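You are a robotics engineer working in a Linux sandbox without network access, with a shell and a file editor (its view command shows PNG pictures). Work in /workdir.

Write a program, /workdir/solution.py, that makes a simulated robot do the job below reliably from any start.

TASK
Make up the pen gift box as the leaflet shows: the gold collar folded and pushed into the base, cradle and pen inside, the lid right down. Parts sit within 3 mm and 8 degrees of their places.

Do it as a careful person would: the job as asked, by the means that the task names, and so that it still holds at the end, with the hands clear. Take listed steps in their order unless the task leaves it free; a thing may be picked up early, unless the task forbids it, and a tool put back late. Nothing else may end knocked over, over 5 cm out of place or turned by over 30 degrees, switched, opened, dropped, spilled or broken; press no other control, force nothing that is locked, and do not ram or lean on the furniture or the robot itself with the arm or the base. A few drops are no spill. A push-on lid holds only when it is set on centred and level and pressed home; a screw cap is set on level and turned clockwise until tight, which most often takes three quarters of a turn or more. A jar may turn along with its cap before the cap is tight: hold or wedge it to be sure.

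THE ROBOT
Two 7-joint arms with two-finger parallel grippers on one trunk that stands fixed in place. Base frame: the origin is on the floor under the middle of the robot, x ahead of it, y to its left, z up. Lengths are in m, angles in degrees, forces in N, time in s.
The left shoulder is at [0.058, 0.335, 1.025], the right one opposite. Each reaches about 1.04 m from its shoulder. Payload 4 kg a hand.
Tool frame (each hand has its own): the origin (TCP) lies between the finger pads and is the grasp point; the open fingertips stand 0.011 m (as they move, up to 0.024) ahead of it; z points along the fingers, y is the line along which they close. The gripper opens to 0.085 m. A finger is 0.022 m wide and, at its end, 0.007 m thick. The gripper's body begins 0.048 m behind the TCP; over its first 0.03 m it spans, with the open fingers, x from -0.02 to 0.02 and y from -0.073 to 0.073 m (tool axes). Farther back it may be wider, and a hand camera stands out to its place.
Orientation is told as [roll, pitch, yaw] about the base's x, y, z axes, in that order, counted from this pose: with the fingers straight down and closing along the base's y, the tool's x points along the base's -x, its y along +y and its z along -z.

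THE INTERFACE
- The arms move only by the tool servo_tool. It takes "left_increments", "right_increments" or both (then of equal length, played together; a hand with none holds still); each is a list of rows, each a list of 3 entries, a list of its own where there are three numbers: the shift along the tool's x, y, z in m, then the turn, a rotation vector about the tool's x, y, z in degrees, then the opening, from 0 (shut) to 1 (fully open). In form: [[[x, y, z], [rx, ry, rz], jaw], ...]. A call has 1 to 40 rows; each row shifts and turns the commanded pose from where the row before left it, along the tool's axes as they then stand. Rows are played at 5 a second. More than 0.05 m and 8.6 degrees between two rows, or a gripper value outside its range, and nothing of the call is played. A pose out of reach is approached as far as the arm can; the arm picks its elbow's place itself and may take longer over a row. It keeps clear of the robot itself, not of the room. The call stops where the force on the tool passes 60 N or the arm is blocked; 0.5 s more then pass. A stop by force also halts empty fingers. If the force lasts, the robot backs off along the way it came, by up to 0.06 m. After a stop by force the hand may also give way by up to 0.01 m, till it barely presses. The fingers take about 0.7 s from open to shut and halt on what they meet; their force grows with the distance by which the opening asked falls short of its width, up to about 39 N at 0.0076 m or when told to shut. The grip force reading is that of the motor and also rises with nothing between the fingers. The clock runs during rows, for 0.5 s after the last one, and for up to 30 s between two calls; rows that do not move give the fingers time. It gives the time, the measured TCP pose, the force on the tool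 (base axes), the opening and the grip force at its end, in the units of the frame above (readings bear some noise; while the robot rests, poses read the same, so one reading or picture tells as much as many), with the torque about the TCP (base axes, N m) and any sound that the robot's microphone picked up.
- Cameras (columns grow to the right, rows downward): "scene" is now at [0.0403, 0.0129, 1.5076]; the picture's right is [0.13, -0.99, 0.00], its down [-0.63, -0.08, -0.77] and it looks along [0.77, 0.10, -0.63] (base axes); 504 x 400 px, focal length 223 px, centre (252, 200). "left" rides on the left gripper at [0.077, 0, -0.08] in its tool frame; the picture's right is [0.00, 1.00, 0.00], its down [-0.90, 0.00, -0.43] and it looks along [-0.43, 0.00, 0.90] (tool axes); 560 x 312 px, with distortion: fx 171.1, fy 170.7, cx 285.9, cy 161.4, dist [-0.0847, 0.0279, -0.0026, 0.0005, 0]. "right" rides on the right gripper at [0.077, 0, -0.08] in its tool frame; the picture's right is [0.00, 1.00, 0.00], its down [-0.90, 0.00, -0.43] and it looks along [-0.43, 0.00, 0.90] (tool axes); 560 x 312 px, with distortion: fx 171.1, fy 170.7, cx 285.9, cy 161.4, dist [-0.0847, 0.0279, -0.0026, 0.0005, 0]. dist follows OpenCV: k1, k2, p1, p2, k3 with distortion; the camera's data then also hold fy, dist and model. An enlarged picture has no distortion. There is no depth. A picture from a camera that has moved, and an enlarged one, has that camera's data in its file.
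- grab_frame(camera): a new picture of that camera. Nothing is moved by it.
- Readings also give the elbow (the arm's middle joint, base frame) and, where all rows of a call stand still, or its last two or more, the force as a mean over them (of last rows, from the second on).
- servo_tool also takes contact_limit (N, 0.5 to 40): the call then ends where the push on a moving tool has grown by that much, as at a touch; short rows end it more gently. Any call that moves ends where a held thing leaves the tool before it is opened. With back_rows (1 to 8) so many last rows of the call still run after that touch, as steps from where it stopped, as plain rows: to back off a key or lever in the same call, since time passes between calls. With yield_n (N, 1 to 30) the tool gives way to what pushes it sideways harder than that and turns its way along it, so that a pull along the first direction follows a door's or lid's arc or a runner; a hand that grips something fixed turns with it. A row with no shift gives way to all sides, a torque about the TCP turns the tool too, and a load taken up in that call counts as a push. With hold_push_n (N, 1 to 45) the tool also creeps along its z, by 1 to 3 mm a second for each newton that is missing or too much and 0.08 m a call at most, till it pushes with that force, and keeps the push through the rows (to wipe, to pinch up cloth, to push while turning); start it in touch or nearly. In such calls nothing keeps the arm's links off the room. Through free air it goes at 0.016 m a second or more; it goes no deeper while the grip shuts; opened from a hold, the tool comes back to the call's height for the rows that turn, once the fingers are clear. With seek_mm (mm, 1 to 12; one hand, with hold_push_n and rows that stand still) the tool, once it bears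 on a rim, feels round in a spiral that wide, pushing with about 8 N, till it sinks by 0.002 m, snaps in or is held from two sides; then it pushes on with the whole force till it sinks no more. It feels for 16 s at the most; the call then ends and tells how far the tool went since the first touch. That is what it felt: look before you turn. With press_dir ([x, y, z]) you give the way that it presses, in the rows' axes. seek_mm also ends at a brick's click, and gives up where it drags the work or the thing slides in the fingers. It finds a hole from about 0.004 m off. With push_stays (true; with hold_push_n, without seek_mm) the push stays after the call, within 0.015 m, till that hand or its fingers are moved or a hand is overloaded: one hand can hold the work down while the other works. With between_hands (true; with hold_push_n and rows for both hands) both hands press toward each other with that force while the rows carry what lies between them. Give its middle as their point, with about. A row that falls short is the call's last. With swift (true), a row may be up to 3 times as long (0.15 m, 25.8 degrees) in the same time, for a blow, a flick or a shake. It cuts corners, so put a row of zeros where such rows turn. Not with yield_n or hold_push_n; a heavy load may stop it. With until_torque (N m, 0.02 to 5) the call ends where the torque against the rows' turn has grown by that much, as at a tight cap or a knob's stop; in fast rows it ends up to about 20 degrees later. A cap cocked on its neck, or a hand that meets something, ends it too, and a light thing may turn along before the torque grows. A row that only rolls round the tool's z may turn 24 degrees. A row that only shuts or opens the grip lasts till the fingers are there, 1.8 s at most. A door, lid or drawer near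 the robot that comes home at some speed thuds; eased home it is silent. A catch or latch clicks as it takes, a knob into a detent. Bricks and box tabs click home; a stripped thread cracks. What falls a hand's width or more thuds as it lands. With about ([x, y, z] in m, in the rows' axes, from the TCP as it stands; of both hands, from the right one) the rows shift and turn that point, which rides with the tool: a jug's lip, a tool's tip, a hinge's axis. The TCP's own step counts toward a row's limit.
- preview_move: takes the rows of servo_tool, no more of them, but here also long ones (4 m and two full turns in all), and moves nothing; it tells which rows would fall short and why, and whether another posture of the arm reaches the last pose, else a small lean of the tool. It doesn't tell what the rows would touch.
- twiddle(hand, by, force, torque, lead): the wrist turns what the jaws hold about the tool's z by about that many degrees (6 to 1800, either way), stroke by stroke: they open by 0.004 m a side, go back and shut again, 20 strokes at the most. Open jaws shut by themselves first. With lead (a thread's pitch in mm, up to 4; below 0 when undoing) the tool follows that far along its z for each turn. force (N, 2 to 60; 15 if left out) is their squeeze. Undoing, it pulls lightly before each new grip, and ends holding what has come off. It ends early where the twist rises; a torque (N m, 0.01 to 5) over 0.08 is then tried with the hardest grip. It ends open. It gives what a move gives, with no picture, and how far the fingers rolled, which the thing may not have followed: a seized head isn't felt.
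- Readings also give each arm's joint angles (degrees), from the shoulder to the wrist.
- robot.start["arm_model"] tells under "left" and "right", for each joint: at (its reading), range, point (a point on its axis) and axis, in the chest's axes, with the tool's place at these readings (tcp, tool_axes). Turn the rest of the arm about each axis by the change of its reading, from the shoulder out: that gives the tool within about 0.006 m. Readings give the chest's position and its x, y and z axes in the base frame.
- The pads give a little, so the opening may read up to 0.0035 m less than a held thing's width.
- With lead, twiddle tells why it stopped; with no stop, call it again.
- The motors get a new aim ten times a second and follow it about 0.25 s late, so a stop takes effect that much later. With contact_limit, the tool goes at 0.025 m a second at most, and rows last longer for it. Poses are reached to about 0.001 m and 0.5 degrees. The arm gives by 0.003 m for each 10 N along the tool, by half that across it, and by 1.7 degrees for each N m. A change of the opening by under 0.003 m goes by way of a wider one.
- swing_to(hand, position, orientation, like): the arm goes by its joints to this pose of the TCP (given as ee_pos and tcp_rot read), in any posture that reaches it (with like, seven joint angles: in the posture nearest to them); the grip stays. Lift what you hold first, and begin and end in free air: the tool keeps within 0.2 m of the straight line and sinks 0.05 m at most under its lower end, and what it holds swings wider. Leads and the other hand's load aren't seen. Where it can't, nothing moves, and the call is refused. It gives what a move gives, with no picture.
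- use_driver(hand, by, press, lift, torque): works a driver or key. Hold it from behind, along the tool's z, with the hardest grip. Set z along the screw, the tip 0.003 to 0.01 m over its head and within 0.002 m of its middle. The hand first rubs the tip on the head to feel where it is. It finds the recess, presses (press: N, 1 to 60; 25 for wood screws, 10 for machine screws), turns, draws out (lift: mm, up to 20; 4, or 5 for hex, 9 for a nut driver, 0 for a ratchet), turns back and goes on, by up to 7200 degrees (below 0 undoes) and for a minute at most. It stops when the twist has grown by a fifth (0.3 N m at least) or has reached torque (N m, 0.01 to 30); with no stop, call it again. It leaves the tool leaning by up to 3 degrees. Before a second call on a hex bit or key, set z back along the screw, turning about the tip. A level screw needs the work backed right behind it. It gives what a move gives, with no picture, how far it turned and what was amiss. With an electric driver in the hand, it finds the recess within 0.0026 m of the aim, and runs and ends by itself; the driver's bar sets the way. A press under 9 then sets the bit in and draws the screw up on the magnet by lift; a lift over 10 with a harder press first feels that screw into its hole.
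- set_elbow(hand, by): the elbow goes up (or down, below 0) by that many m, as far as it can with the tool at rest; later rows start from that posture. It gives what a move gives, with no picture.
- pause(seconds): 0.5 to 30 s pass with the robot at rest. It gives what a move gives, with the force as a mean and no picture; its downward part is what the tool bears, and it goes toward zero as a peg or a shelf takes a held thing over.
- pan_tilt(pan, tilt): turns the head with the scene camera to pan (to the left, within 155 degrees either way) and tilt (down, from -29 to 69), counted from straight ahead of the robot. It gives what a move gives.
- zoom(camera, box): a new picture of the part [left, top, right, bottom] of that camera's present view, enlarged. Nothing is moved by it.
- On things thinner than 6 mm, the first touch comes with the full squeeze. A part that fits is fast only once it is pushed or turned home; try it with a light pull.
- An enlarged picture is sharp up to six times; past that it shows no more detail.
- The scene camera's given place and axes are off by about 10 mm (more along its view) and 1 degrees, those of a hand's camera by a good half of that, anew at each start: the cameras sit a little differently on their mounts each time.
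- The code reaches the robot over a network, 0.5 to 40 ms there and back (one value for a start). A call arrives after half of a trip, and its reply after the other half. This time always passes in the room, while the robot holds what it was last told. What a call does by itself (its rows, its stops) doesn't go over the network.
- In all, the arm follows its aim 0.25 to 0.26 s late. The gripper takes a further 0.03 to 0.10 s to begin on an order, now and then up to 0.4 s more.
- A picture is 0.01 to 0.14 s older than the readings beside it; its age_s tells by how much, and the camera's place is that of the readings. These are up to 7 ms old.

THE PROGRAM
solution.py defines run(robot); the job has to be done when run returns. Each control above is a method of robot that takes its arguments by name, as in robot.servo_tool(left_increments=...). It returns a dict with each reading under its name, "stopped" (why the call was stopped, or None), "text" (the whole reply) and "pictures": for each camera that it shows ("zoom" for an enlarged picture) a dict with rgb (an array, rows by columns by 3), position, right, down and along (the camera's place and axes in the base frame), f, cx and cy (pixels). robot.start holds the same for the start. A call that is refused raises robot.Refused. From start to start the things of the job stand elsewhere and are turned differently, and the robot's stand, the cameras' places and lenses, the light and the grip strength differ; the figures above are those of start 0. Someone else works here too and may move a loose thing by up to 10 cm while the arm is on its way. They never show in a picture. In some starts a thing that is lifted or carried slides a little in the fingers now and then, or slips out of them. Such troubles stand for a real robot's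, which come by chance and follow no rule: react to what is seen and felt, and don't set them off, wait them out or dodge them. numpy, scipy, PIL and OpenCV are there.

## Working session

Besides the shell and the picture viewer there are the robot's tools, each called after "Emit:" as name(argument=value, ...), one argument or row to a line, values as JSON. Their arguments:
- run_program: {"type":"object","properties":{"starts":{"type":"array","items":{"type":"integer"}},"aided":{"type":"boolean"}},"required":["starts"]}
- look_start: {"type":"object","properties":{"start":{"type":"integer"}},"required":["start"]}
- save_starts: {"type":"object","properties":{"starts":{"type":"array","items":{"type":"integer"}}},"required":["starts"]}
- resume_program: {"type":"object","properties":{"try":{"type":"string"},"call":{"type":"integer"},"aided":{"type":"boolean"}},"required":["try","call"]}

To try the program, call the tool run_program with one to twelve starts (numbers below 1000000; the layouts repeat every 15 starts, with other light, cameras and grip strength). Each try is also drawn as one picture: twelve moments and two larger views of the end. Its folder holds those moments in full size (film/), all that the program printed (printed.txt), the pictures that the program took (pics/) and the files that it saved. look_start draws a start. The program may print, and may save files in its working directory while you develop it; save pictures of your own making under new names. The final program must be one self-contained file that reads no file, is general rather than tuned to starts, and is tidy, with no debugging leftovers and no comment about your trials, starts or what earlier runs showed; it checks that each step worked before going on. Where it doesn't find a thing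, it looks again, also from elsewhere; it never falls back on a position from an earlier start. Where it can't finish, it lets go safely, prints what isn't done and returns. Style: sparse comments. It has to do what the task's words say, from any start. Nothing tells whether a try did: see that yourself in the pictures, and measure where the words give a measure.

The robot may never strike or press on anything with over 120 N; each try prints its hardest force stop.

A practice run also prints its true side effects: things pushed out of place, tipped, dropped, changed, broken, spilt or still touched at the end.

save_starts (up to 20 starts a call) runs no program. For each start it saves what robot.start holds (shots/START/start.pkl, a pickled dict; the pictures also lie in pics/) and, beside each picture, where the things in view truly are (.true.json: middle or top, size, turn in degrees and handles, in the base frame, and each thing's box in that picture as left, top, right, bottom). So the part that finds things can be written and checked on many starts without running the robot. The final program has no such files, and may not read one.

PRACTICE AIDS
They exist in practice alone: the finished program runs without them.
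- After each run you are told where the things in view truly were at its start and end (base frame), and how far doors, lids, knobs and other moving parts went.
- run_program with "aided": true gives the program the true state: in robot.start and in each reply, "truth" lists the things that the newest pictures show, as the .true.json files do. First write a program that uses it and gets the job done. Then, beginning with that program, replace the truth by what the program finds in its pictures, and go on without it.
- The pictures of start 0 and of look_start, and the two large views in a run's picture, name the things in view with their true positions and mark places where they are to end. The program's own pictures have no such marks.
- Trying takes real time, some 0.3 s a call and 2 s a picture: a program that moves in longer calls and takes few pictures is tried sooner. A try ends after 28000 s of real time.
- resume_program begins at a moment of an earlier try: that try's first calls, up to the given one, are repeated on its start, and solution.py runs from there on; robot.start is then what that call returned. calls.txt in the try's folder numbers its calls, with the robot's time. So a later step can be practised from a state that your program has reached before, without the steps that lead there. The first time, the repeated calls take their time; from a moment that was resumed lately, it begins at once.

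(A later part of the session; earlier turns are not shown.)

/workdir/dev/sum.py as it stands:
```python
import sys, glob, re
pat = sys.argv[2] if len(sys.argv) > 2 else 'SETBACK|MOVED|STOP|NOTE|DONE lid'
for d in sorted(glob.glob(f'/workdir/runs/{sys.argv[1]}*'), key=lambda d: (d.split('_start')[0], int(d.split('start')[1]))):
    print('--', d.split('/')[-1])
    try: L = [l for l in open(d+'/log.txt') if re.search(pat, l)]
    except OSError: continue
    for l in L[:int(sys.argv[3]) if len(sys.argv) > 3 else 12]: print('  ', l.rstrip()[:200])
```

```bash
cd /workdir && python3 dev/sum.py 063 'pen before|pen down|pen packed|cradle packed.*XXX|DONE pen' 14 | cut -c1-190
```

```text
-- 063_start165
   [353 488s] pen before [-0.06  0.41 -0.73]
   [356 491s] pen down [ 0.64 -0.29 -0.53] [ 1.1  0.5 -0.2] pen[0.708, 0.002, 0.771] y90.0 t5 cradle[0.708, 0.0, 0.755] y90.0 t0
   [367 503s] #62 pen packed left [707.5   2.4 761. ] tilt [1.4 0. ] [0.3] m [1.   0.98] err [-0.5  0.2 -1. ] yaw -0.1
   [372 512s] DONE pen base[0.708, 0.001, 0.752] y90.0 t0 collar[0.708, 0.001, 0.744] y-90.0 t0 cradle[0.708, 0.0, 0.755] y90.0 t0 pen[0.708, 0.002, 0.768] y90.0 t5 lid[0.849, -0.25, 0.75] y
-- 063_start166
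   [344 467s] pen before [-0.55  0.36 -0.04]
   [345 468s] pen down [ 0.35  0.06 -0.24] [-0.4  0.  -0.5] pen[0.572, -0.094, 0.773] y91.0 t1 cradle[0.573, -0.092, 0.755] y90.0 t0
   [356 482s] #61 pen packed right [573.5 -93.5 762. ] tilt [ 0.2 -0. ] [0.2] m [0.98 0.99] err [0.5 0.5 1. ] yaw 0.4
   [360 488s] DONE pen base[0.572, -0.092, 0.752] y90.0 t0 collar[0.572, -0.091, 0.744] y-90.0 t0 cradle[0.573, -0.092, 0.755] y90.0 t0 pen[0.573, -0.094, 0.767] y90.0 t4 lid[0.715, -0.032, 
-- 063_start167
   [333 460s] pen before [-0.37 -0.16 -0.86]
   [336 463s] pen down [ 0.73 -0.76 -0.66] [-0.1  0.7  0.3] pen[0.619, 0.017, 0.771] y-76.0 t1 cradle[0.621, 0.014, 0.755] y105.0 t0
   [347 476s] #59 pen packed right [619.3  17.2 762.1] tilt [ 1.4 -0. ] [0.3] m [1.   0.99] err [0.3 0.  0.1] yaw 0.0
   [358 494s] #65 pen packed left [619.4  16.8 761.1] tilt [ 1.1 -0. ] [0.3] m [0.97 1.  ] err [ 0.5 -0.4 -0.9] yaw -0.1
   [382 528s] pen down [0.13 0.39 0.2 ] [-0.4 -0.3  0.1] pen[0.62, 0.014, 0.771] y-75.0 t4 cradle[0.621, 0.014, 0.755] y105.0 t0
   [393 542s] #73 pen packed left [620.9  13.7 761.1] tilt [-0.1 -0. ] [0.2] m [1.   0.99] err [-0.1 -0.3  0.1] yaw -0.2
   [398 551s] DONE pen base[0.62, 0.014, 0.752] y105.0 t0 collar[0.62, 0.014, 0.744] y-75.0 t0 cradle[0.621, 0.014, 0.755] y105.0 t0 pen[0.621, 0.014, 0.767] y-75.0 t4 lid[0.848, -0.008, 0.7
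-- 063_start168
   [288 410s] pen before [ 1.17 -0.78 -0.56]
   [291 413s] pen down [ 0.27 -0.98 -0.56] [-1.2 -0.6  0.3] pen[0.591, 0.056, 0.773] y75.0 t5 cradle[0.591, 0.062, 0.755] y76.0 t0
   [302 425s] #56 pen packed right [590.4  57.6 761.2] tilt [-1.3  0. ] [0.4] m [0.94 1.  ] err [ 0.4  0.7 -0.8] yaw -0.1
   [324 463s] #67 pen packed left [590.2  56.8 761.3] tilt [-1.7  0. ] [0.3] m [1.   0.99] err [ 0.2 -0.  -0.7] yaw -0.1
   [349 502s] pen down [-0.82  0.85 -0.7 ] [-0.9  0.2 -0.4] pen[0.589, 0.063, 0.769] y76.0 t11 cradle[0.589, 0.062, 0.755] y76.0 t0
   [360 514s] #74 pen packed right [588.7  62.  760.9] tilt [ 0.1 -0. ] [0.3] m [0.99 1.  ] err [ 0.7 -0.  -0.1] yaw -0.2
   [365 523s] DONE pen base[0.589, 0.061, 0.752] y75.0 t0 collar[0.589, 0.061, 0.744] y-105.0 t0 cradle[0.588, 0.062, 0.755] y76.0 t0 pen[0.588, 0.062, 0.767] y76.0 t7 lid[0.787, -0.297, 0.7
   [372 534s] #81 pen packed left [588.5  61.9 760.5] tilt [ 0.2 -0. ] [0.2] m [0.99 1.  ] err [ 0.5 -0.1 -0.5] yaw -0.2
-- 063_start169
   [325 450s] pen before [-0.02 -2.38 -0.23]
   [328 453s] pen down [-0.32 -0.68 -0.03] [ 0.3  0.3 -0.6] pen[0.566, -0.03, 0.773] y90.0 t78 cradle[0.566, -0.03, 0.755] y90.0 t0
   [339 466s] #60 pen packed right [566.1 -29.5 761.6] tilt [ 0. -0.] [0.] m [0.99 0.98] err [ 0.1 -0.5  0.6] yaw 0.1
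   [351 487s] #66 pen packed right [566.1 -29.3 761.7] tilt [0. 0.] [0.] m [0.98 0.97] err [ 0.1 -0.3  0.7] yaw 0.0
   [377 525s] pen down [ 1.63 -0.78 -0.8 ] [ 0.5  0.2 -0.4] pen[0.568, -0.032, 0.768] y90.0 t79 cradle[0.566, -0.03, 0.755] y90.0 t0
   [388 538s] #73 pen packed left [567.7 -31.5 760.6] tilt [ 0.1 -0. ] [0.1] m [1.   0.98] err [-0.3 -0.5 -0.4] yaw 0.1
   [392 545s] DONE pen base[0.567, -0.031, 0.752] y-90.0 t0 collar[0.567, -0.031, 0.744] y-90.0 t0 cradle[0.568, -0.03, 0.755] y90.0 t0 pen[0.568, -0.031, 0.767] y90.0 t60 lid[0.781, -0.044,
-- 063_start170
   [307 430s] pen before [-0.28  0.04  0.34]
   [307 430s] pen down [-0.28  0.04  0.34] [ 1.2  0.3 -0.8] pen[0.583, 0.274, 0.773] y74.0 t170 cradle[0.583, 0.272, 0.755] y75.0 t0
   [318 444s] #52 pen packed left [584.  274.  760.6] tilt [0. 0.] [0.3] m [0.99 1.  ] err [ 1.   0.  -0.4] yaw -0.4
   [330 464s] #58 pen packed left [584.2 273.9 760.5] tilt [-0.1 -0. ] [0.3] m [0.99 1.  ] err [ 1.2 -0.1 -0.5] yaw -0.4
   [353 495s] pen down [-0.07 -0.59 -0.6 ] [ 0.3 -0.6  0. ] pen[0.583, 0.271, 0.768] y75.0 t167 cradle[0.583, 0.272, 0.755] y75.0 t0
   [364 509s] #65 pen packed left [583.9 270.4 760.4] tilt [0. 0.] [0.3] m [1. 1.] err [ 0.9  0.4 -0.6] yaw -0.4
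   [368 515s] DONE pen base[0.583, 0.271, 0.752] y75.0 t0 collar[0.583, 0.272, 0.744] y-105.0 t0 cradle[0.584, 0.272, 0.755] y75.0 t0 pen[0.583, 0.27, 0.767] y75.0 t169 lid[0.835, -0.244, 0.
-- 063_start171
   [315 432s] pen before [ 0.03 -0.52  0.37]
   [318 435s] pen down [ 1.03 -0.22 -0.83] [ 0.5  0.  -0.2] pen[0.582, -0.238, 0.772] y-90.0 t50 cradle[0.582, -0.242, 0.755] y-90.0 t0
   [329 448s] #53 pen packed right [ 582.4 -237.8  762.5] tilt [1.6 0. ] [0.3] m [0.96 0.99] err [ 0.4 -0.   0.5] yaw -0.1
   [341 466s] #59 pen packed right [ 582.3 -237.6  762.9] tilt [1.6 0. ] [0.3] m [0.96 1.  ] err [0.3 0.2 0.9] yaw -0.1
   [361 495s] pen down [ 0.23 -0.04 -0.2 ] [ 1.1  0.8 -0.6] pen[0.583, -0.241, 0.77] y-90.0 t43 cradle[0.583, -0.242, 0.755] y-89.0 t0
   [372 509s] #67 pen packed right [ 582.6 -240.5  762. ] tilt [-0.  0.] [0.2] m [1. 1.] err [0.6 0.5 1. ] yaw -0.2
   [377 518s] DONE pen base[0.582, -0.241, 0.752] y-90.0 t0 collar[0.582, -0.241, 0.744] y-90.0 t0 cradle[0.583, -0.242, 0.755] y-89.0 t0 pen[0.582, -0.241, 0.767] y-89.0 t33 lid[0.726, 0.07
-- 063_start172
   [387 517s] pen before [ 0.49 -0.11  1.06]
   [390 520s] pen down [ 0.39  0.59 -0.64] [ 0.4  0.6 -0.4] pen[0.58, 0.163, 0.775] y91.0 t121 cradle[0.58, 0.167, 0.755] y90.0 t0
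   [401 532s] #74 pen packed right [580.4 163.2 762.2] tilt [-1.5  0. ] [0.3] m [1.   0.98] err [0.4 0.3 0.2] yaw 0.2
   [412 550s] #81 pen packed left [580.5 163.4 761.4] tilt [-1.5  0. ] [0.3] m [0.97 0.98] err [ 0.5  0.5 -0.6] yaw 0.2
   [436 582s] pen down [ 1.35 -0.38  0.3 ] [ 0.6 -0.5  0.2] pen[0.581, 0.167, 0.77] y90.0 t124 cradle[0.579, 0.167, 0.755] y91.0 t0
   [447 594s] #89 pen packed left [580.4 166.6 761. ] tilt [-0.  0.] [0.3] m [0.99 0.99] err [ 0.4  0.6 -0. ] yaw -0.6
   [452 602s] DONE pen base[0.58, 0.167, 0.752] y-90.0 t0 collar[0.58, 0.167, 0.744] y-90.0 t0 cradle[0.58, 0.167, 0.755] y91.0 t0 pen[0.58, 0.166, 0.767] y91.0 t110 lid[0.843, -0.19, 0.75] 
-- 063_start173
   [304 431s] pen before [-0.49 -1.15 -0.63]
   [307 434s] pen down [ 0.51 -1.25 -0.73] [ 0.  -0.4 -0.4] pen[0.581, 0.112, 0.772] y90.0 t6 cradle[0.582, 0.108, 0.755] y-90.0 t0
   [318 446s] #55 pen packed right [581.9 113.  761.9] tilt [ 0.5 -0. ] [0.2] m [0.97 0.92] err [-0.1 -0.  -0.1] yaw 0.1
   [329 465s] #62 pen packed left [581.3 113.2 761.4] tilt [ 1.2 -0. ] [0.3] m [0.96 0.98] err [-0.7  0.1 -0.6] yaw 0.1
   [354 503s] pen down [-0.75  0.58  0.6 ] [ 0.4  0.2 -0.3] pen[0.581, 0.109, 0.771] y90.0 t11 cradle[0.582, 0.108, 0.755] y-90.0 t0
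   [365 515s] #70 pen packed right [582.2 108.7 761.7] tilt [0. 0.] [0.1] m [1.   0.98] err [ 0.2 -0.3  0.7] yaw 0.3
   [369 522s] DONE pen base[0.582, 0.108, 0.752] y-90.0 t0 collar[0.582, 0.109, 0.744] y-90.0 t0 cradle[0.582, 0.108, 0.755] y-90.0 t0 pen[0.582, 0.109, 0.767] y90.0 t9 lid[0.821, -0.39, 0.7
-- 063_start174
   [345 475s] pen before [ 0.14 -0.56  0.08]
   [348 478s] pen down [-0.26  0.04  0.38] [-0.6  0.3 -0.4] pen[0.608, 0.249, 0.775] y61.0 t12 cradle[0.61, 0.254, 0.755] y-119.0 t0
   [359 492s] #59 pen packed left [608.6 249.7 761.2] tilt [-1.4  0. ] [0.2] m [0.96 0.98] err [ 0.7 -0.2 -0.8] yaw 0.0
   [371 511s] #65 pen packed left [608.6 249.7 761.4] tilt [-1.4  0. ] [0.2] m [0.98 0.98] err [ 0.6 -0.2 -0.6] yaw 0.0
   [391 539s] pen down [ 0.16  0.4  -0.1 ] [0.1 0.4 0.4] pen[0.611, 0.255, 0.77] y61.0 t10 cradle[0.61, 0.254, 0.755] y-119.0 t0
   [402 552s] #73 pen packed left [610.1 254.7 760.8] tilt [-0.3 -0. ] [0.1] m [1.   0.99] err [ 0.1 -0.3 -0.2] yaw -0.2
   [407 560s] DONE pen base[0.611, 0.255, 0.752] y61.0 t0 collar[0.611, 0.255, 0.744] y-119.0 t0 cradle[0.61, 0.254, 0.755] y-119.0 t0 pen[0.61, 0.255, 0.767] y61.0 t1 lid[0.781, -0.239, 0.7
-- 063_start175
   [341 464s] pen before [0.49 0.03 1.09]
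   [344 466s] pen down [ 0.79 -0.27  0.29] [ 0.2  0.1 -0.4] pen[0.564, -0.116, 0.773] y91.0 t8 cradle[0.564, -0.117, 0.755] y90.0 t0
   [355 479s] #57 pen packed right [ 564.3 -114.8  761.8] tilt [ 1. -0.] [0.3] m [0.99 0.89] err [ 0.3  0.1 -0.2] yaw -0.4
   [367 498s] #63 pen packed right [ 564.3 -114.7  761.4] tilt [ 1. -0.] [0.3] m [0.99 0.9 ] err [ 0.4  0.2 -0.6] yaw -0.4
   [391 535s] pen down [-0.36  0.31 -0.1 ] [ 0.7  0.6 -0.5] pen[0.563, -0.117, 0.77] y91.0 t16 cradle[0.564, -0.118, 0.755] y90.0 t0
   [402 547s] #71 pen packed left [ 562.8 -117.5  761.4] tilt [0.3 0. ] [0.1] m [1.   0.98] err [-0.2 -0.5  0.4] yaw -0.4
   [406 554s] DONE pen base[0.563, -0.119, 0.752] y90.0 t0 collar[0.563, -0.118, 0.744] y-90.0 t0 cradle[0.563, -0.117, 0.755] y90.0 t0 pen[0.563, -0.117, 0.767] y90.0 t19 lid[0.788, -0.258,
-- 063_start176
   [328 466s] pen before [0.1  0.66 0.41]
   [331 469s] pen down [ 0.3  -0.14 -0.19] [-0.4 -0.2 -1.5] pen[0.574, -0.224, 0.772] y90.0 t12 cradle[0.574, -0.227, 0.755] y90.0 t0
   [342 483s] #56 pen packed right [ 575.3 -223.5  761.5] tilt [-0.9 -0. ] [0.2] m [0.98 0.9 ] err [ 0.3  0.4 -0.5] yaw -0.1
   [354 502s] #62 pen packed right [ 575.2 -223.9  761.6] tilt [-0.9 -0. ] [0.2] m [0.98 0.91] err [ 0.2  0.  -0.4] yaw -0.1
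   [380 540s] pen down [-0.47 -0.46 -0.7 ] [-1.  -0.2 -0.7] pen[0.574, -0.227, 0.77] y90.0 t11 cradle[0.575, -0.227, 0.755] y90.0 t0
   [391 553s] #70 pen packed right [ 575.1 -226.3  761.3] tilt [-0.3 -0. ] [0.1] m [0.99 0.99] err [ 0.1 -0.3  0.3] yaw -0.1
   [396 562s] DONE pen base[0.575, -0.226, 0.752] y-90.0 t0 collar[0.575, -0.226, 0.744] y-90.0 t0 cradle[0.575, -0.227, 0.755] y90.0 t0 pen[0.575, -0.226, 0.767] y90.0 t11 lid[0.759, -0.014
```

```bash
cd /workdir && cat dev/lidlog.py; python3 dev/lidlog.py 063 | cut -c1-260; python3 dev/lidlog.py 062 | cut -c1-260
```

```text
import sys, glob, re
for d in sorted(d for p in sys.argv[1:] for d in glob.glob(f'/workdir/runs/{p}*')):
    L = open(d+'/log.txt').read(); L = L[L.index('===== lid'):].split('\n'); out = []; on = False
    for l in L:
        if 'poised lid' in l: on = True; out.append('\n   POISED ' + l.split('poised lid')[1].split('yaw')[0].strip()); continue
        if 'last look' in l: out.append('look' + re.sub(' +', ' ', l.split('last look')[1]))
        if 'FAULT' in l: out.append(l.split('FAULT')[1])
        if ' ease ' in l and on:
            v = [float(x) for x in re.findall(r'-?\d+\.\d*', l[l.index('ease'):])]
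            if v[8] > 2: out.append('%.1f:%.0fN' % (v[2], v[8]))
        if 'LANDED' in l: out.append('\n   LANDED' + re.sub(' +', ' ', l.split('LANDED')[1]))
        if 'relieved' in l: out.append('rel' + re.sub(' +', ' ', l.split('relieved')[1]))
        if 'lid push' in l: on = False; out.append('PUSH %.1f' % (float(l.split()[4])*1e3))
        if 'lid press' in l: out.append('PRESS %.1f' % (float(l.split()[4])*1e3))
        if 'SLIDE' in l: out.append('slide')
        if 'SETBACK' in l: out.append('SETBACK(%s)' % l.split('SETBACK')[1].split(' at ')[0][-22:])
        if len(out) > 45: break
    print(d.split('/')[-1], ' '.join(out))
063_start165 
   POISED [-1.  1. 46.] look [ 0.05 -0.28 0.02] 3.5:3N 3.3:5N 3.1:8N 
   LANDED [-0.62 -0.99 3.73] [-0.2 0. -0.9] 8.5353 rel [-0.42 -0.89 4.13] [-1. -0.4 -1.7] PUSH -0.5 PRESS -0.3
063_start166 
   POISED [-1. -2. 47.] look [0.22 0.14 0.04] 3.6:3N PUSH -0.6 PRESS -1.6
063_start167 
   POISED [-2.2 -0.5 46. ] look [-0.12 0.17 -0.05] 3.4:6N 3.3:7N 
   LANDED [ 0.31 0.4 10.06] [-0.4 -0.6 5.4] 7.4727 rel [-0.29 0.2 10.06] [0.6 0.8 3.9] SETBACK(ox is not where it was) SETBACK(ox is not where it was) SETBACK(ox is not where it was) SETBACK( is nowhere to be seen) SETBACK( is nowhere to be seen) SETBACK( is n
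063_start168 
   POISED [ 2.2 -0.5 47. ] look [-0.03 0.08 0.17] 3.3:3N 3.0:4N PUSH -0.5 PRESS -0.6
063_start169 
   POISED [-1. -1. 47.] look [-0.05 -0.01 0.19] 3.5:2N 3.2:6N PUSH 0.0 PRESS -0.2
063_start170 
   POISED [-1.9 -0.5 45. ] look [-0.1 0.09 0.24] 4.1:2N 3.7:4N 3.6:6N 3.4:7N 
   LANDED [-0.28 -0.17 2.52] [-0.5 0.7 -0.9] 3.9059 rel [-0.08 -0.07 3.02] [-0.3 0.3 -1.4] PUSH -0.1 PRESS -0.9
063_start171 
   POISED [ 1. -0. 47.] look [ 0.05 -0.1 -0.14] 3.1:3N 3.1:5N 3.0:6N PUSH 0.4 PRESS -2.7
063_start172 
   POISED [-1. -1. 47.] look [-0.03 0. -0.14] 3.1:5N PUSH 0.4 PRESS -2.1
063_start173 
   POISED [ 1. -0. 46.] look [-0.08 0.41 0.77] 3.7:3N PUSH -0.1 PRESS -1.6
063_start174 
   POISED [-0. -0. 47.] look [-0.53 0.13 -0.02] 3.3:3N 3.3:5N 3.1:6N 3.0:8N 10.0:8N PUSH -0.7 PRESS -0.7
063_start175 
   POISED [ 1.  0. 46.] look [-0.15 -0.05 0.31] 3.6:6N PUSH 0.4 PRESS -0.7
063_start176 
   POISED [-0. -0. 47.] look [-0.22 -0.04 0.29] 3.2:5N PUSH -0.4 PRESS -0.9
062_start150 
   POISED [-1.4  0.4 47. ] look [-0.19 0.17 -0.4 ] 3.1:3N 2.9:6N 2.8:6N PUSH 0.4 PRESS -1.6
062_start151 
   POISED [-0. -1. 46.] look [0.24 0.09 0.04] 3.1:3N PUSH -0.7 PRESS -1.5
062_start152 
   POISED [-1.2 -0.7 47. ] look [ 0.05 -0.08 0.27] 3.4:3N 3.0:5N PUSH -0.4 PRESS -0.3
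062_start153 
   POISED [-0.3  1.  47. ] look [-0.05 -0.1 -0.1 ] 3.0:5N 2.8:5N PUSH -1.0 PRESS -1.1
062_start154 
   POISED [ 1.2 -0.7 46. ] look [ 0.39 -0.36 0.41] 3.9:3N PUSH 0.4 PRESS -1.1
062_start155 
   POISED [ 0.9  0.5 46. ] look [ 0.18 0.05 -0.08] 3.5:3N PUSH 0.0 PRESS -1.1
062_start156 
   POISED [-0. -0. 46.] look [-0.14 0.44 0.11] 3.9:3N 3.5:5N PUSH 0.4 PRESS -0.9
062_start157 
   POISED [-1. -0. 47.] look [-0.52 -0.02 0.24] 3.5:3N 3.0:5N PUSH 0.1 PRESS -1.6
062_start158 
   POISED [-0.  0. 46.] look [-0.16 0.37 0.11] 4.2:3N 3.8:5N PUSH 0.0 PRESS -1.9
062_start159 
   POISED [ 0. -0. 47.] look [0.06 0.21 0.27] 3.3:2N 3.1:5N 2.9:4N PUSH -0.7 PRESS -0.5
062_start160 
   POISED [-1.  0. 46.] look [0.08 0.01 0.09] 3.6:3N 3.4:5N PUSH -0.8 PRESS -0.7
062_start161 
   POISED [ 2.  0. 46.] look [ 0.38 -0.25 0.31] 3.7:5N PUSH -0.3 PRESS -0.9
```

```bash
cd /workdir && grep -H -E "LANDED|relieved" runs/05*/log.txt runs/06*/log.txt | sed 's#runs/##; s#/log.txt:# #' | cut -c1-120
```

```text
056_start75 [376 483s] LANDED [ 0.94  1.09 10.78] [-1.5 -0.7  7.1] [-16.63 -23.14  62.34] [-0. -1.  0.]
056_start76 [325 424s] LANDED [ 0.26 -0.47 11.57] [ 0.  -0.3  8.7] [17.7  31.17 60.76] [0. 1. 0.]
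056_start76 [333 431s] LANDED [ 0.96 -0.57 11.87] [-0.4 -0.7  6.9] [18.6  30.02 61.06] [0. 1. 0.]
056_start77 [381 490s] LANDED [ 0.61  1.09 11.31] [-1.2 -1.8  8.6] [ 17.07 -22.81  60.66] [ 0. -1.  0.]
056_start77 [388 496s] LANDED [ 1.31  0.59 11.31] [-0.6 -0.2  6.6] [ -3.66 -24.27  60.66] [-0. -1.  0.]
056_start77 [396 502s] LANDED [ 0.71  0.39 10.91] [-0.7 -0.6  7.6] [  3.61 -32.03  60.26] [ 0. -1.  0.]
056_start79 [324 414s] LANDED [ 0.39  0.38 10.38] [-2.  -0.3  8.3] [-42.84  15.48  59.85] [-0.  1.  0.]
056_start79 [332 420s] LANDED [ 0.96  0.22 10.58] [-0.9 -1.1  8.6] [-42.16  13.91  60.05] [-0.  0.  0.]
056_start79 [340 427s] LANDED [ 0.56  0.22 10.68] [-0.5  0.4  9.8] [-31.18  14.22  60.15] [-0.  0.  0.]
056_start79 [347 433s] LANDED [ 0.16  0.02 10.68] [-1.7 -0.5  7. ] [-39.45  19.78  60.15] [-0.  1.  0.]
056_start79 [355 439s] LANDED [ 0.62  0.36 10.88] [-0.2  0.1  9. ] [-23.68  -3.87  60.35] [-0. -0.  0.]
056_start80 [372 492s] LANDED [ 0.48 -0.27 14.49] [0.3 0.2 8.2] [ 13.72 -16.52  65.23] [ 0. -1.  0.]
056_start80 [377 496s] LANDED [ 0.85 -0.43 15.29] [-1.4  0.8  5.9] [ 5.23 13.84 66.03] [0. 0. 0.]
056_start80 [383 501s] LANDED [ 0.55 -0.23 15.29] [-1.   0.2  8.2] [ 1.28  9.49 66.03] [0. 0. 0.]
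056_start80 [388 506s] LANDED [-0.15 -0.03 15.49] [-1.9 -0.3  7.9] [-12.91  -0.05  66.23] [-0. -0.  0.]
056_start80 [394 511s] LANDED [ 0.45 -0.23 15.19] [-0.9  0.2  8.8] [-7.64  8.8  65.93] [-0.  0.  0.]
056_start81 [352 466s] LANDED [ 0.97 -0.37 11.75] [-1.8 -0.1  7.7] [24.53  0.15 62.43] [0. 0. 0.]
056_start81 [361 473s] LANDED [ 0.77 -0.37 11.85] [1.  0.9 8.9] [26.41 -1.88 62.53] [ 0. -0.  0.]
056_start81 [370 480s] LANDED [ 0.57 -0.67 11.65] [-0.4  1.7  8.5] [25.9   4.09 62.33] [0. 0. 0.]
056_start81 [378 487s] LANDED [ 0.47 -0.47 11.95] [-1.9  0.2  6.9] [17.97  3.51 62.63] [0. 0. 0.]
056_start81 [387 494s] LANDED [ 0.57 -0.47 11.85] [-0.2  1.6  7.1] [23.24  3.36 62.53] [0. 0. 0.]
056_start82 [375 474s] LANDED [ 1.02 -0.53 12.02] [-2.3  2.  10.1] [ 0.35  1.5  61.39] [0. 0. 0.]
056_start82 [383 480s] LANDED [ 0.32 -0.13 12.12] [-1.   0.9  7.9] [-3.85 -1.36 61.49] [-0. -0.  0.]
056_start82 [391 487s] LANDED [ 0.92  0.17 11.72] [-0.9  1.   9.1] [ -0.1  -27.97  61.09] [-0. -1.  0.]
056_start82 [399 493s] LANDED [ 1.02 -0.22 12.02] [-1.1  0.2  9.1] [ 0.38 -4.89 61.39] [ 0. -0.  0.]
056_start82 [406 499s] LANDED [ 0.52 -0.62 12.12] [ 0. -1.  9.] [-0.06 -4.44 61.49] [-0. -0.  0.]
056_start83 [366 476s] LANDED [ 0.88  0.8  11.02] [-1.  -0.1  9.2] [ 16.64 -18.43  60.46] [ 0. -1.  0.]
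056_start86 [335 441s] LANDED [ 0.27  0.27 10.43] [ 0.4  0.2 11.4] [-12.03 -25.64  60.99] [-0. -1.  0.]
057_start90 [349 473s] LANDED [ 1.14  0.39 11.32] [1.  1.  6.3] -32.852
057_start91 [319 408s] LANDED [ 0.79 -0.87 11.03] [-0.3  0.4  6.8] 31.4967
057_start91 [342 426s] LANDED [ 0.53 -0.54 11.2 ] [-0.6  0.2  8. ] 33.7425
057_start92 [359 480s] LANDED [ 0.51  0.55 11.31] [-2.9  0.1  8.2] 12.8027
057_start92 [397 522s] LANDED [ 0.32  0.84 11.67] [-0.6 -1.3  6.7] 27.7199
057_start93 [336 427s] LANDED [ 0.55  0.19 11.16] [-1.2 -1.   8.6] 24.3548
057_start93 [362 445s] LANDED [ 0.44  0.57 11.12] [-0.8 -0.7 10.1] 26.161
057_start93 [386 462s] LANDED [0.42 0.89 9.66] [0.2 0.  5.4] 2.4755
057_start93 [424 501s] LANDED [0.45 0.13 9.65] [-1.2 -0.4  7.2] 4.5443
057_start94 [344 458s] LANDED [ 0.49  0.37 10.55] [-0.5 -0.2  7.2] 14.9813
057_start95 [405 529s] LANDED [ 0.81  1.04 10.52] [-1.8 -1.4  8.8] 1.4668
057_start95 [444 568s] LANDED [ 0.19  0.18 11.12] [1.2 0.5 7.8] 22.0052
057_start95 [470 587s] LANDED [-0.16  0.41 11.1 ] [-0.7  0.8  8.6] 27.9942
057_start95 [510 629s] LANDED [ 0.28  0.68 11.29] [ 0.3 -0.5  8.1] -18.7468
057_start96 [327 433s] LANDED [ 0.51 -0.21 11.7 ] [ 0.3 -0.7  8.6] 0.6269
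057_start97 [361 456s] LANDED [ 0.96 -0.03 11.  ] [-0.9 -0.1 10.6] -26.9068
057_start97 [385 474s] LANDED [-0.64 -0.13  5.8 ] [ 0.6 -0.5 -2.1] -6.6993
058_start100 [338 448s] LANDED [ 0.33  0.88 11.31] [-0.1 -1.   8.8] 25.8416
058_start100 [339 448s] relieved [-0.07  0.78 11.51] [1.6 0.5 4.1]
058_start100 [362 465s] LANDED [ 0.3   0.27 11.48] [-0.1  0.4  9.2] 26.766
058_start100 [363 466s] relieved [-0.2  -0.03 11.58] [0.4 1.8 4.3]
058_start100 [389 485s] LANDED [ 0.67  0.6  10.83] [-0.8 -1.2  7.4] 24.8592
058_start100 [390 486s] relieved [ 0.37  0.5  11.03] [-0.5  1.1  3.7]
058_start100 [413 503s] LANDED [-0.17 -0.32  5.02] [-0.7  0.  -1. ] 5.5144
058_start100 [414 504s] relieved [ 0.03 -0.32  5.32] [-0.5 -0.8 -1.1]
058_start101 [344 464s] LANDED [ 0.34  0.27 11.31] [-0.5 -1.5  9.9] -5.0413
058_start101 [345 465s] relieved [ 0.44  0.37 11.51] [-0.8 -0.9  4.9]
058_start101 [381 509s] LANDED [-0.74  0.09  4.9 ] [ 0.7  0.7 -1.4] 0.6218
058_start101 [382 510s] relieved [-0.54  0.09  5.3 ] [ 0.2  0.5 -1. ]
058_start102 [362 473s] LANDED [ 0.54  0.6  11.16] [-0.2 -0.4  7.5] -35.7804
058_start102 [363 474s] relieved [ 0.24  0.6  11.46] [0.9 0.  6.2]
058_start102 [390 494s] LANDED [ 0.89  0.59 11.15] [-0.9 -1.   9. ] -27.5622
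058_start102 [391 495s] relieved [ 0.09  0.59 11.45] [1.3 0.1 4.2]
058_start103 [335 447s] LANDED [ 1.18  0.34 10.82] [-0.3  0.2  8.3] -13.2423
058_start103 [336 448s] relieved [ 1.18  0.44 11.12] [-1.4  0.2  3.8]
058_start104 [338 451s] LANDED [ 0.75  0.44 11.53] [-0.6 -1.7  7.7] 19.1913
058_start104 [339 452s] relieved [ 0.85  0.54 11.63] [-1.7 -2.   5.4]
058_start104 [364 470s] LANDED [ 0.49  1.06 11.  ] [-0.7  0.5  7.3] 12.9607
058_start104 [365 470s] relieved [ 0.59  0.56 11.3 ] [0.  0.6 4.3]
058_start105 [326 433s] LANDED [ 1.22  0.2  10.81] [-0.5  0.3  8.3] -32.133
058_start105 [327 434s] relieved [ 0.62  0.1  11.31] [0.5 1.1 3.5]
058_start105 [351 452s] LANDED [ 1.45  0.15 10.81] [-1.1 -0.3 10.1] -25.3577
058_start105 [352 452s] relieved [-0.45 -0.35  8.41] [-1.1 -0.2 -0.6]
058_start106 [327 431s] LANDED [ 0.21 -0.46 11.22] [0.1 0.1 8.4] 31.0961
058_start106 [328 432s] relieved [ 0.01 -0.46 11.42] [-1.   0.1  4.5]
058_start106 [352 449s] LANDED [ 1.44 -0.86 11.21] [-1.1  1.   8.6] 31.3597
058_start106 [353 450s] relieved [ 0.44 -1.26 11.51] [-0.5  0.4  6.8]
058_start107 [356 470s] LANDED [ 0.31  0.33 10.77] [-1.1 -0.2  9.5] 18.193
058_start107 [357 471s] relieved [ 0.31  0.33 10.87] [ 0.2 -0.5  2.5]
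058_start107 [381 488s] LANDED [ 0.64  0.15 11.01] [-0.9 -1.2  9.1] 16.1904
058_start107 [382 489s] relieved [ 0.84  0.35 11.21] [0.9 0.  2.7]
058_start107 [405 506s] LANDED [ 0.53  0.22 11.1 ] [ 0.  -1.7  7.1] 10.3393
058_start107 [406 506s] relieved [ 0.53  0.12 11.2 ] [0.7 0.4 4.8]
058_start108 [320 421s] LANDED [ 0.63  0.31 11.36] [-1.3 -0.1 10.2] 26.4975
058_start108 [321 422s] relieved [ 0.53  0.31 11.66] [-0.1  0.2  4.1]
058_start97 [358 483s] LANDED [ 0.52 -0.52 11.37] [-1.4  0.2  6.6] 10.6865
058_start97 [359 484s] relieved [ 0.42 -0.22 11.47] [0.5 0.1 3.4]
058_start97 [417 554s] LANDED [-0.77  0.71  5.86] [ 0.  -0.2 -0.1] 6.7049
058_start97 [418 555s] relieved [-0.47  0.71  5.96] [ 0.1  0.  -0.7]
058_start98 [370 474s] LANDED [ 0.67 -0.55 11.72] [-1.1  0.4  8.7] -3.2487
058_start98 [371 474s] relieved [ 0.57 -0.45 11.92] [ 0.3 -0.6  4.4]
058_start99 [335 441s] LANDED [ 1.08  0.24 11.02] [-0.7 -0.9  9.9] -28.1246
058_start99 [336 442s] relieved [ 0.78 -0.16 11.42] [1.4 0.9 4.5]
058_start99 [360 460s] LANDED [ 0.8  -0.29 10.8 ] [-1.2  0.7  8. ] -32.0565
058_start99 [361 461s] relieved [ 0.8  -0.29 11.1 ] [-0.8 -0.6  5. ]
058_start99 [385 480s] LANDED [0.24 0.81 6.56] [ 1.   0.  -0.7] 0.1381
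058_start99 [386 480s] relieved [0.24 0.81 6.66] [-0.6 -0.3 -1.2]
063_start165 [412 551s] LANDED [-0.62 -0.99  3.73] [-0.2  0.  -0.9] 8.5353
063_start165 [413 552s] relieved [-0.42 -0.89  4.13] [-1.  -0.4 -1.7]
063_start167 [435 587s] LANDED [ 0.31  0.4  10.06] [-0.4 -0.6  5.4] 7.4727
063_start167 [436 588s] relieved [-0.29  0.2  10.06] [0.6 0.8 3.9]
063_start170 [440 594s] LANDED [-0.28 -0.17  2.52] [-0.5  0.7 -0.9] 3.9059
063_start170 [441 594s] relieved [-0.08 -0.07  3.02] [-0.3  0.3 -1.4]
```

```bash
cd /workdir && python3 dev/lidlog.py 056 057 | cut -c1-250; grep -H -E "MOVED gold.*lid" runs/05*/log.txt | cut -c1-170 | head
```

```text
056_start75 
   POISED [-0. -0. 46.]  ('lid', 0, 2, 0) 4.3:4N 3.8:8N 
   LANDED [ 0.94 1.09 10.78] [-1.5 -0.7 7.1] [-16.63 -23.14 62.34] [-0. -1. 0.] 4.1:4N 4.0:4N PUSH -0.1 PRESS -0.9
056_start76 
   POISED [-2.  1. 46.]  ('lid', 0, -2, 0) 4.9:4N 4.8:6N 4.6:9N 
   LANDED [ 0.26 -0.47 11.57] [ 0. -0.3 8.7] [17.7 31.17 60.76] [0. 1. 0.] 5.1:4N 4.9:7N 
   LANDED [ 0.96 -0.57 11.87] [-0.4 -0.7 6.9] [18.6 30.02 61.06] [0. 1. 0.] 4.0:3N PUSH -0.3 PRESS -2.0
056_start77 
   POISED [-0. -1. 46.]  ('lid', 0, 3, 0) 4.5:3N 4.6:7N 4.4:9N 
   LANDED [ 0.61 1.09 11.31] [-1.2 -1.8 8.6] [ 17.07 -22.81 60.66] [ 0. -1. 0.] 4.7:3N 4.5:4N 4.3:8N 
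   LANDED [ 1.31 0.59 11.31] [-0.6 -0.2 6.6] [ -3.66 -24.27 60.66] [-0. -1. 0.] 4.9:2N 4.7:4N 4.3:6N 4.0:9N 
   LANDED [ 0.71 0.39 10.91] [-0.7 -0.6 7.6] [ 3.61 -32.03 60.26] [ 0. -1. 0.] 3.5:3N PUSH 0.1 PRESS -1.5
056_start78 
   POISED [ 1.   0.3 47. ]  ('lid', 0, -3, 0) 0.8:2N 0.7:3N 0.3:5N 7.3:5N 7.0:8N 6.5:10N 6.0:11N 5.8:16N 5.7:17N 5.8:21N 5.7:23N PUSH 5.7 PRESS -1.4 SETBACK(the lid is not centred) PRESS -1.1 SETBACK(the lid is not centred) PRESS -1.3 SETBACK(the lid
056_start79 
   POISED [ 1.   0.3 47. ]  ('lid', 2.5, 0, 0) 3.7:5N 3.5:9N 
   LANDED [ 0.39 0.38 10.38] [-2. -0.3 8.3] [-42.84 15.48 59.85] [-0. 1. 0.] 4.5:2N 4.4:6N 4.3:10N 
   LANDED [ 0.96 0.22 10.58] [-0.9 -1.1 8.6] [-42.16 13.91 60.05] [-0. 0. 0.] 4.0:4N 3.8:6N 3.7:9N 
   LANDED [ 0.56 0.22 10.68] [-0.5 0.4 9.8] [-31.18 14.22 60.15] [-0. 0. 0.] 3.9:3N 3.8:7N 
   LANDED [ 0.16 0.02 10.68] [-1.7 -0.5 7. ] [-39.45 19.78 60.15] [-0. 1. 0.] 4.2:3N 4.0:7N 3.9:10N 
   LANDED [ 0.62 0.36 10.88] [-0.2 0.1 9. ] [-23.68 -3.87 60.35] [-0. -0. 0.] 11.5:3N 11.4:7N 11.3:10N 11.2:13N 11.0:16N 11.0:14N 10.8:16N 10.7:18N 10.8:16N 10.9:18N 10.8:22N 10.5:24N PUSH 10.5 PRESS -0.4
056_start80 SETBACK(s now the measured one) 
   POISED [-0.3  1.  43. ]  ('lid', -2.5, 0, 0) 8.1:3N 7.9:4N 7.5:9N 
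   LANDED [ 0.48 -0.27 14.49] [0.3 0.2 8.2] [ 13.72 -16.52 65.23] [ 0. -1. 0.] 8.6:4N 8.4:7N 
   LANDED [ 0.85 -0.43 15.29] [-1.4 0.8 5.9] [ 5.23 13.84 66.03] [0. 0. 0.] 8.5:5N 8.3:8N 
   LANDED [ 0.55 -0.23 15.29] [-1. 0.2 8.2] [ 1.28 9.49 66.03] [0. 0. 0.] 8.6:3N 8.5:8N 
   LANDED [-0.15 -0.03 15.49] [-1.9 -0.3 7.9] [-12.91 -0.05 66.23] [-0. -0. 0.] 8.4:2N 8.3:6N 8.2:9N 
   LANDED [ 0.45 -0.23 15.19] [-0.9 0.2 8.8] [-7.64 8.8 65.93] [-0. 0. 0.] 15.6:2N 15.5:6N 15.4:9N 15.3:14N 15.2:16N 15.0:20N 15.0:20N 15.0:21N 15.0:23N PUSH 15.0 PRESS 5.6 SETBACK( lid is not right down) SETBACK(e the closed was to go) PRESS -1.7
056_start81 SETBACK(he lid has slipped out) 
   POISED [ 1.  0. 47.]  ('lid', 0, 0, 1.5) 5.0:4N 5.0:5N 5.0:7N 
   LANDED [ 0.97 -0.37 11.75] [-1.8 -0.1 7.7] [24.53 0.15 62.43] [0. 0. 0.] 5.0:4N 5.0:6N 4.8:10N 
   LANDED [ 0.77 -0.37 11.85] [1. 0.9 8.9] [26.41 -1.88 62.53] [ 0. -0. 0.] 5.0:2N 5.0:6N 5.0:7N 4.8:9N 
   LANDED [ 0.57 -0.67 11.65] [-0.4 1.7 8.5] [25.9 4.09 62.33] [0. 0. 0.] 5.0:3N 4.8:5N 5.0:8N 
   LANDED [ 0.47 -0.47 11.95] [-1.9 0.2 6.9] [17.97 3.51 62.63] [0. 0. 0.] 5.0:3N 5.0:4N 5.0:7N 4.8:8N 
   LANDED [ 0.57 -0.47 11.85] [-0.2 1.6 7.1] [23.24 3.36 62.53] [0. 0. 0.] 11.9:2N 11.8:6N 11.8:6N 11.6:8N 11.6:10N 11.6:10N 11.6:10N 11.6:11N 11.4:13N 11.4:15N 11.3:18N 11.3:20N 11.2:22N 11.2:22N PUSH 11.3 PRESS -0.5
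056_start82 
   POISED [ 0. -1. 46.]  ('lid', 2, 2, 0) 5.3:3N 5.3:7N 5.2:12N 
   LANDED [ 1.02 -0.53 12.02] [-2.3 2. 10.1] [ 0.35 1.5 61.39] [0. 0. 0.] 5.3:3N 5.2:4N 5.1:8N 
   LANDED [ 0.32 -0.13 12.12] [-1. 0.9 7.9] [-3.85 -1.36 61.49] [-0. -0. 0.] 4.7:5N 4.8:7N 4.8:9N 
   LANDED [ 0.92 0.17 11.72] [-0.9 1. 9.1] [ -0.1 -27.97 61.09] [-0. -1. 0.] 5.1:5N 5.0:9N 
   LANDED [ 1.02 -0.22 12.02] [-1.1 0.2 9.1] [ 0.38 -4.89 61.39] [ 0. -0. 0.] 5.2:5N 5.1:8N 
   LANDED [ 0.52 -0.62 12.12] [ 0. -1. 9.] [-0.06 -4.44 61.49] [-0. -0. 0.] 12.3:4N 12.2:7N 12.1:10N 11.9:13N 12.0:14N 11.9:16N 11.9:15N 11.9:15N 11.9:17N 11.9:15N 11.8:20N 11.7:24N PUSH 11.7 PRESS 9.1 SETBACK( lid is not right down) SETBACK(e the cl
056_start83 slide SETBACK(s now the measured one) 
   POISED [ 0.  0. 47.]  ('lid', 0, 1.3, 0.8) 4.4:2N 4.1:5N 4.1:8N 4.0:9N 
   LANDED [ 0.88 0.8 11.02] [-1. -0.1 9.2] [ 16.64 -18.43 60.46] [ 0. -1. 0.] 3.4:2N PUSH -0.9 PRESS -0.7
056_start84 slide 
   POISED [-0. -0. 47.]  ('lid', 0, -1.6, 0) 4.0:4N 3.7:5N PUSH 0.4 PRESS -0.2
056_start85 
   POISED [ 1. -0. 47.]  ('lid', -3.5, 0, 0) 0.4:4N 7.4:4N 6.7:6N 5.6:6N PUSH 0.5 PRESS -1.5
056_start86 
   POISED [-0.  0. 46.]  ('lid', 0, 1.6, 0) 4.7:2N 3.9:4N 3.6:6N 3.4:10N 
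   LANDED [ 0.27 0.27 10.43] [ 0.4 0.2 11.4] [-12.03 -25.64 60.99] [-0. -1. 0.] 3.1:4N PUSH -0.3 PRESS -1.2
057_start87 
   POISED [ 2.  0. 45.] look [0.08 0.24 0.24] 3.6:3N 3.5:6N PUSH -0.2 PRESS -1.3
057_start88 slide 
   POISED [ 0.4 -1.4 47. ] look [-0. 0.28 0.18] 3.5:2N 3.4:5N PUSH 0.2 PRESS -0.9
057_start89 
   POISED [-0. -1. 46.] look [ 0.01 -0.04 -0.01] 3.7:4N PUSH 0.4 PRESS -1.0
057_start90 
   POISED [-0. -2. 46.] look [-0.14 -0.02 -0.36] 4.5:3N 4.6:4N 4.2:6N 4.3:7N 
   LANDED [ 1.14 0.39 11.32] [1. 1. 6.3] -32.852 
   POISED [-1. -1. 46.] look [ 0.05 -0.19 0.23] 3.3:4N 3.1:6N PUSH -0.6 PRESS -0.4
057_start91 
   POISED [ 0.  0. 47.] look [ 0.25 0.14 -0. ] 4.0:2N 4.0:8N 
   LANDED [ 0.79 -0.87 11.03] [-0.3 0.4 6.8] 31.4967 
   POISED [-1.  1. 47.] look [-0.18 -0.12 -0.05] 4.4:4N 4.3:6N 4.2:9N 
   LANDED [ 0.53 -0.54 11.2 ] [-0.6 0.2 8. ] 33.7425 
   POISED [-1.  0. 47.] look [-0.44 0.15 0.25] 3.2:2N 3.0:5N PUSH -0.3 PRESS -1.1
057_start92 
   POISED [ 0.3 -1.  46. ] look [-0.32 -0.08 0.22] 4.5:3N 4.4:6N 4.4:10N 
   LANDED [ 0.51 0.55 11.31] [-2.9 0.1 8.2] 12.8027 
   POISED [ 0.5 -1.9 47. ] look [-0.24 0.11 0.09] 4.7:4N 4.6:6N 4.5:8N 
   LANDED [ 0.32 0.84 11.67] [-0.6 -1.3 6.7] 27.7199 
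   POISED [ 0.3 -1.  46. ] look [ 0.01 -0.13 0.07] 3.9:2N PUSH -0.1 PRESS -0.6
057_start93 
   POISED [-1.  -0.2 46. ] look [-0.11 0.12 0.12] 4.5:5N 4.3:8N 
   LANDED [ 0.55 0.19 11.16] [-1.2 -1. 8.6] 24.3548 
   POISED [-1.  -0.2 46. ] look [-0.14 0.01 -0.01] 4.5:2N 4.3:5N 4.2:6N 4.1:10N 
   LANDED [ 0.44 0.57 11.12] [-0.8 -0.7 10.1] 26.161 
   POISED [-1.2  0.7 46. ] look [-0.33 -0.22 -0.39] 3.2:3N 3.0:4N 2.8:7N 
   LANDED [0.42 0.89 9.66] [0.2 0. 5.4] 2.4755 
   POISED [ 0.  0. 46.] look [-0.1 -0.08 -0.24] 3.4:2N 3.0:6N 2.9:7N 
   LANDED [0.45 0.13 9.65] [-1.2 -0.4 7.2] 4.5443 
   POISED [-0.2  1.  46. ] look [-0.19 -0.09 -0.1 ] PUSH -0.2 PRESS -0.4
057_start94 
   POISED [ 0. -1. 45.] look [-0. -0.07 0.12] 3.9:3N 3.6:6N 3.5:7N 
   LANDED [ 0.49 0.37 10.55] [-0.5 -0.2 7.2] 14.9813 
   POISED [-0. -0. 46.] look [ 0.28 0.23 -0.01] 3.1:6N PUSH -0.4 PRESS -1.1
057_start95 
   POISED [-1.9 -0.5 46. ] look [ 0.3 -0.06 0. ] 4.0:3N 3.6:3N 3.7:7N 3.7:8N 3.6:9N 
   LANDED [ 0.81 1.04 10.52] [-1.8 -1.4 8.8] 1.4668 
   POISED [-0.7 -1.2 46. ] look [-0.18 -0. 0.18] 4.4:2N 4.2:5N 4.2:7N 4.2:9N 
   LANDED [ 0.19 0.18 11.12] [1.2 0.5 7.8] 22.0052 
   POISED [ 0.5 -1.9 47. ] look [-0.05 0.44 -0.17] 4.3:3N 4.3:4N 4.2:5N 4.2:6N 4.2:8N 
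   LANDED [-0.16 0.41 11.1 ] [-0.7 0.8 8.6] 27.9942 
   POISED [-1.2  0.7 46. ] look [ 0.05 -0.11 0.18] 4.4:2N 4.5:4N 4.4:7N 4.3:8N 
   LANDED [ 0.28 0.68 11.29] [ 0.3 -0.5 8.1] -18.7468 
   POISED [-0.3  1.  47. ] look [0.41 0.02 0.14] 3.4:4N 3.3:6N 3.2:6N 3.0:7N PUSH 0.1 PRESS -0.7
057_start96 
   POISED [ 0. -0. 47.] look [0.49 0.64 0.11] 4.9:3N 4.9:5N 4.8:7N 4.7:8N 
   LANDED [ 0.51 -0.21 11.7 ] [ 0.3 -0.7 8.6] 0.6269 
   POISED [ 1.  0. 45.] look [-0.03 0.25 0.38] 4.1:2N 4.0:5N 3.9:6N 0.2:3N PUSH 0.2 PRESS -1.1
057_start97 
   POISED [-1. -0. 46.] look [-0.18 0.06 0.11] 4.7:2N 4.2:6N 4.0:7N 4.1:11N 
   LANDED [ 0.96 -0.03 11. ] [-0.9 -0.1 10.6] -26.9068 
   POISED [-3. -1. 45.] look [0.1 0.05 0.21] 4.6:4N 4.2:4N 3.9:8N 
   LANDED [-0.64 -0.13 5.8 ] [ 0.6 -0.5 -2.1] -6.6993 SETBACK(ox is not where it was) SETBACK(ox is not where it was) SETBACK(ox is not where it was) SETBACK(ox is not where it was) SETBACK(ox is not where it was) SETBACK( is nowhere to be seen) SETB
057_start98 
   POISED [ 0. -1. 46.] look [-0.05 0.24 0.05] 3.2:6N PUSH -0.7 PRESS -0.4
runs/055_start67/log.txt:[366 465s] MOVED gold card collar [0.582, 0.163, 0.743] -89.0 -> [0.574, 0.165, 0.744] -92.0 tilt 0 hand 0.05 lid_step>insert_lid>let_go>move
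runs/057_start97/log.txt:[386 475s] MOVED gold card collar [0.579, 0.168, 0.744] -90.0 -> [0.58, 0.168, 0.765] -90.0 tilt 0 hand 0.08 lid_step>insert_lid>start_lid>move
runs/057_start97/log.txt:[387 476s] MOVED gold card collar [0.58, 0.168, 0.765] -90.0 -> [0.581, 0.166, 0.776] -90.0 tilt 0 hand 0.07 start_lid>hover>hover>travel
runs/057_start97/log.txt:[390 479s] MOVED gold card collar [0.581, 0.166, 0.776] -90.0 -> [0.581, 0.427, 0.794] -90.0 tilt 0 hand 0.27 start_lid>hover>hover>travel
```

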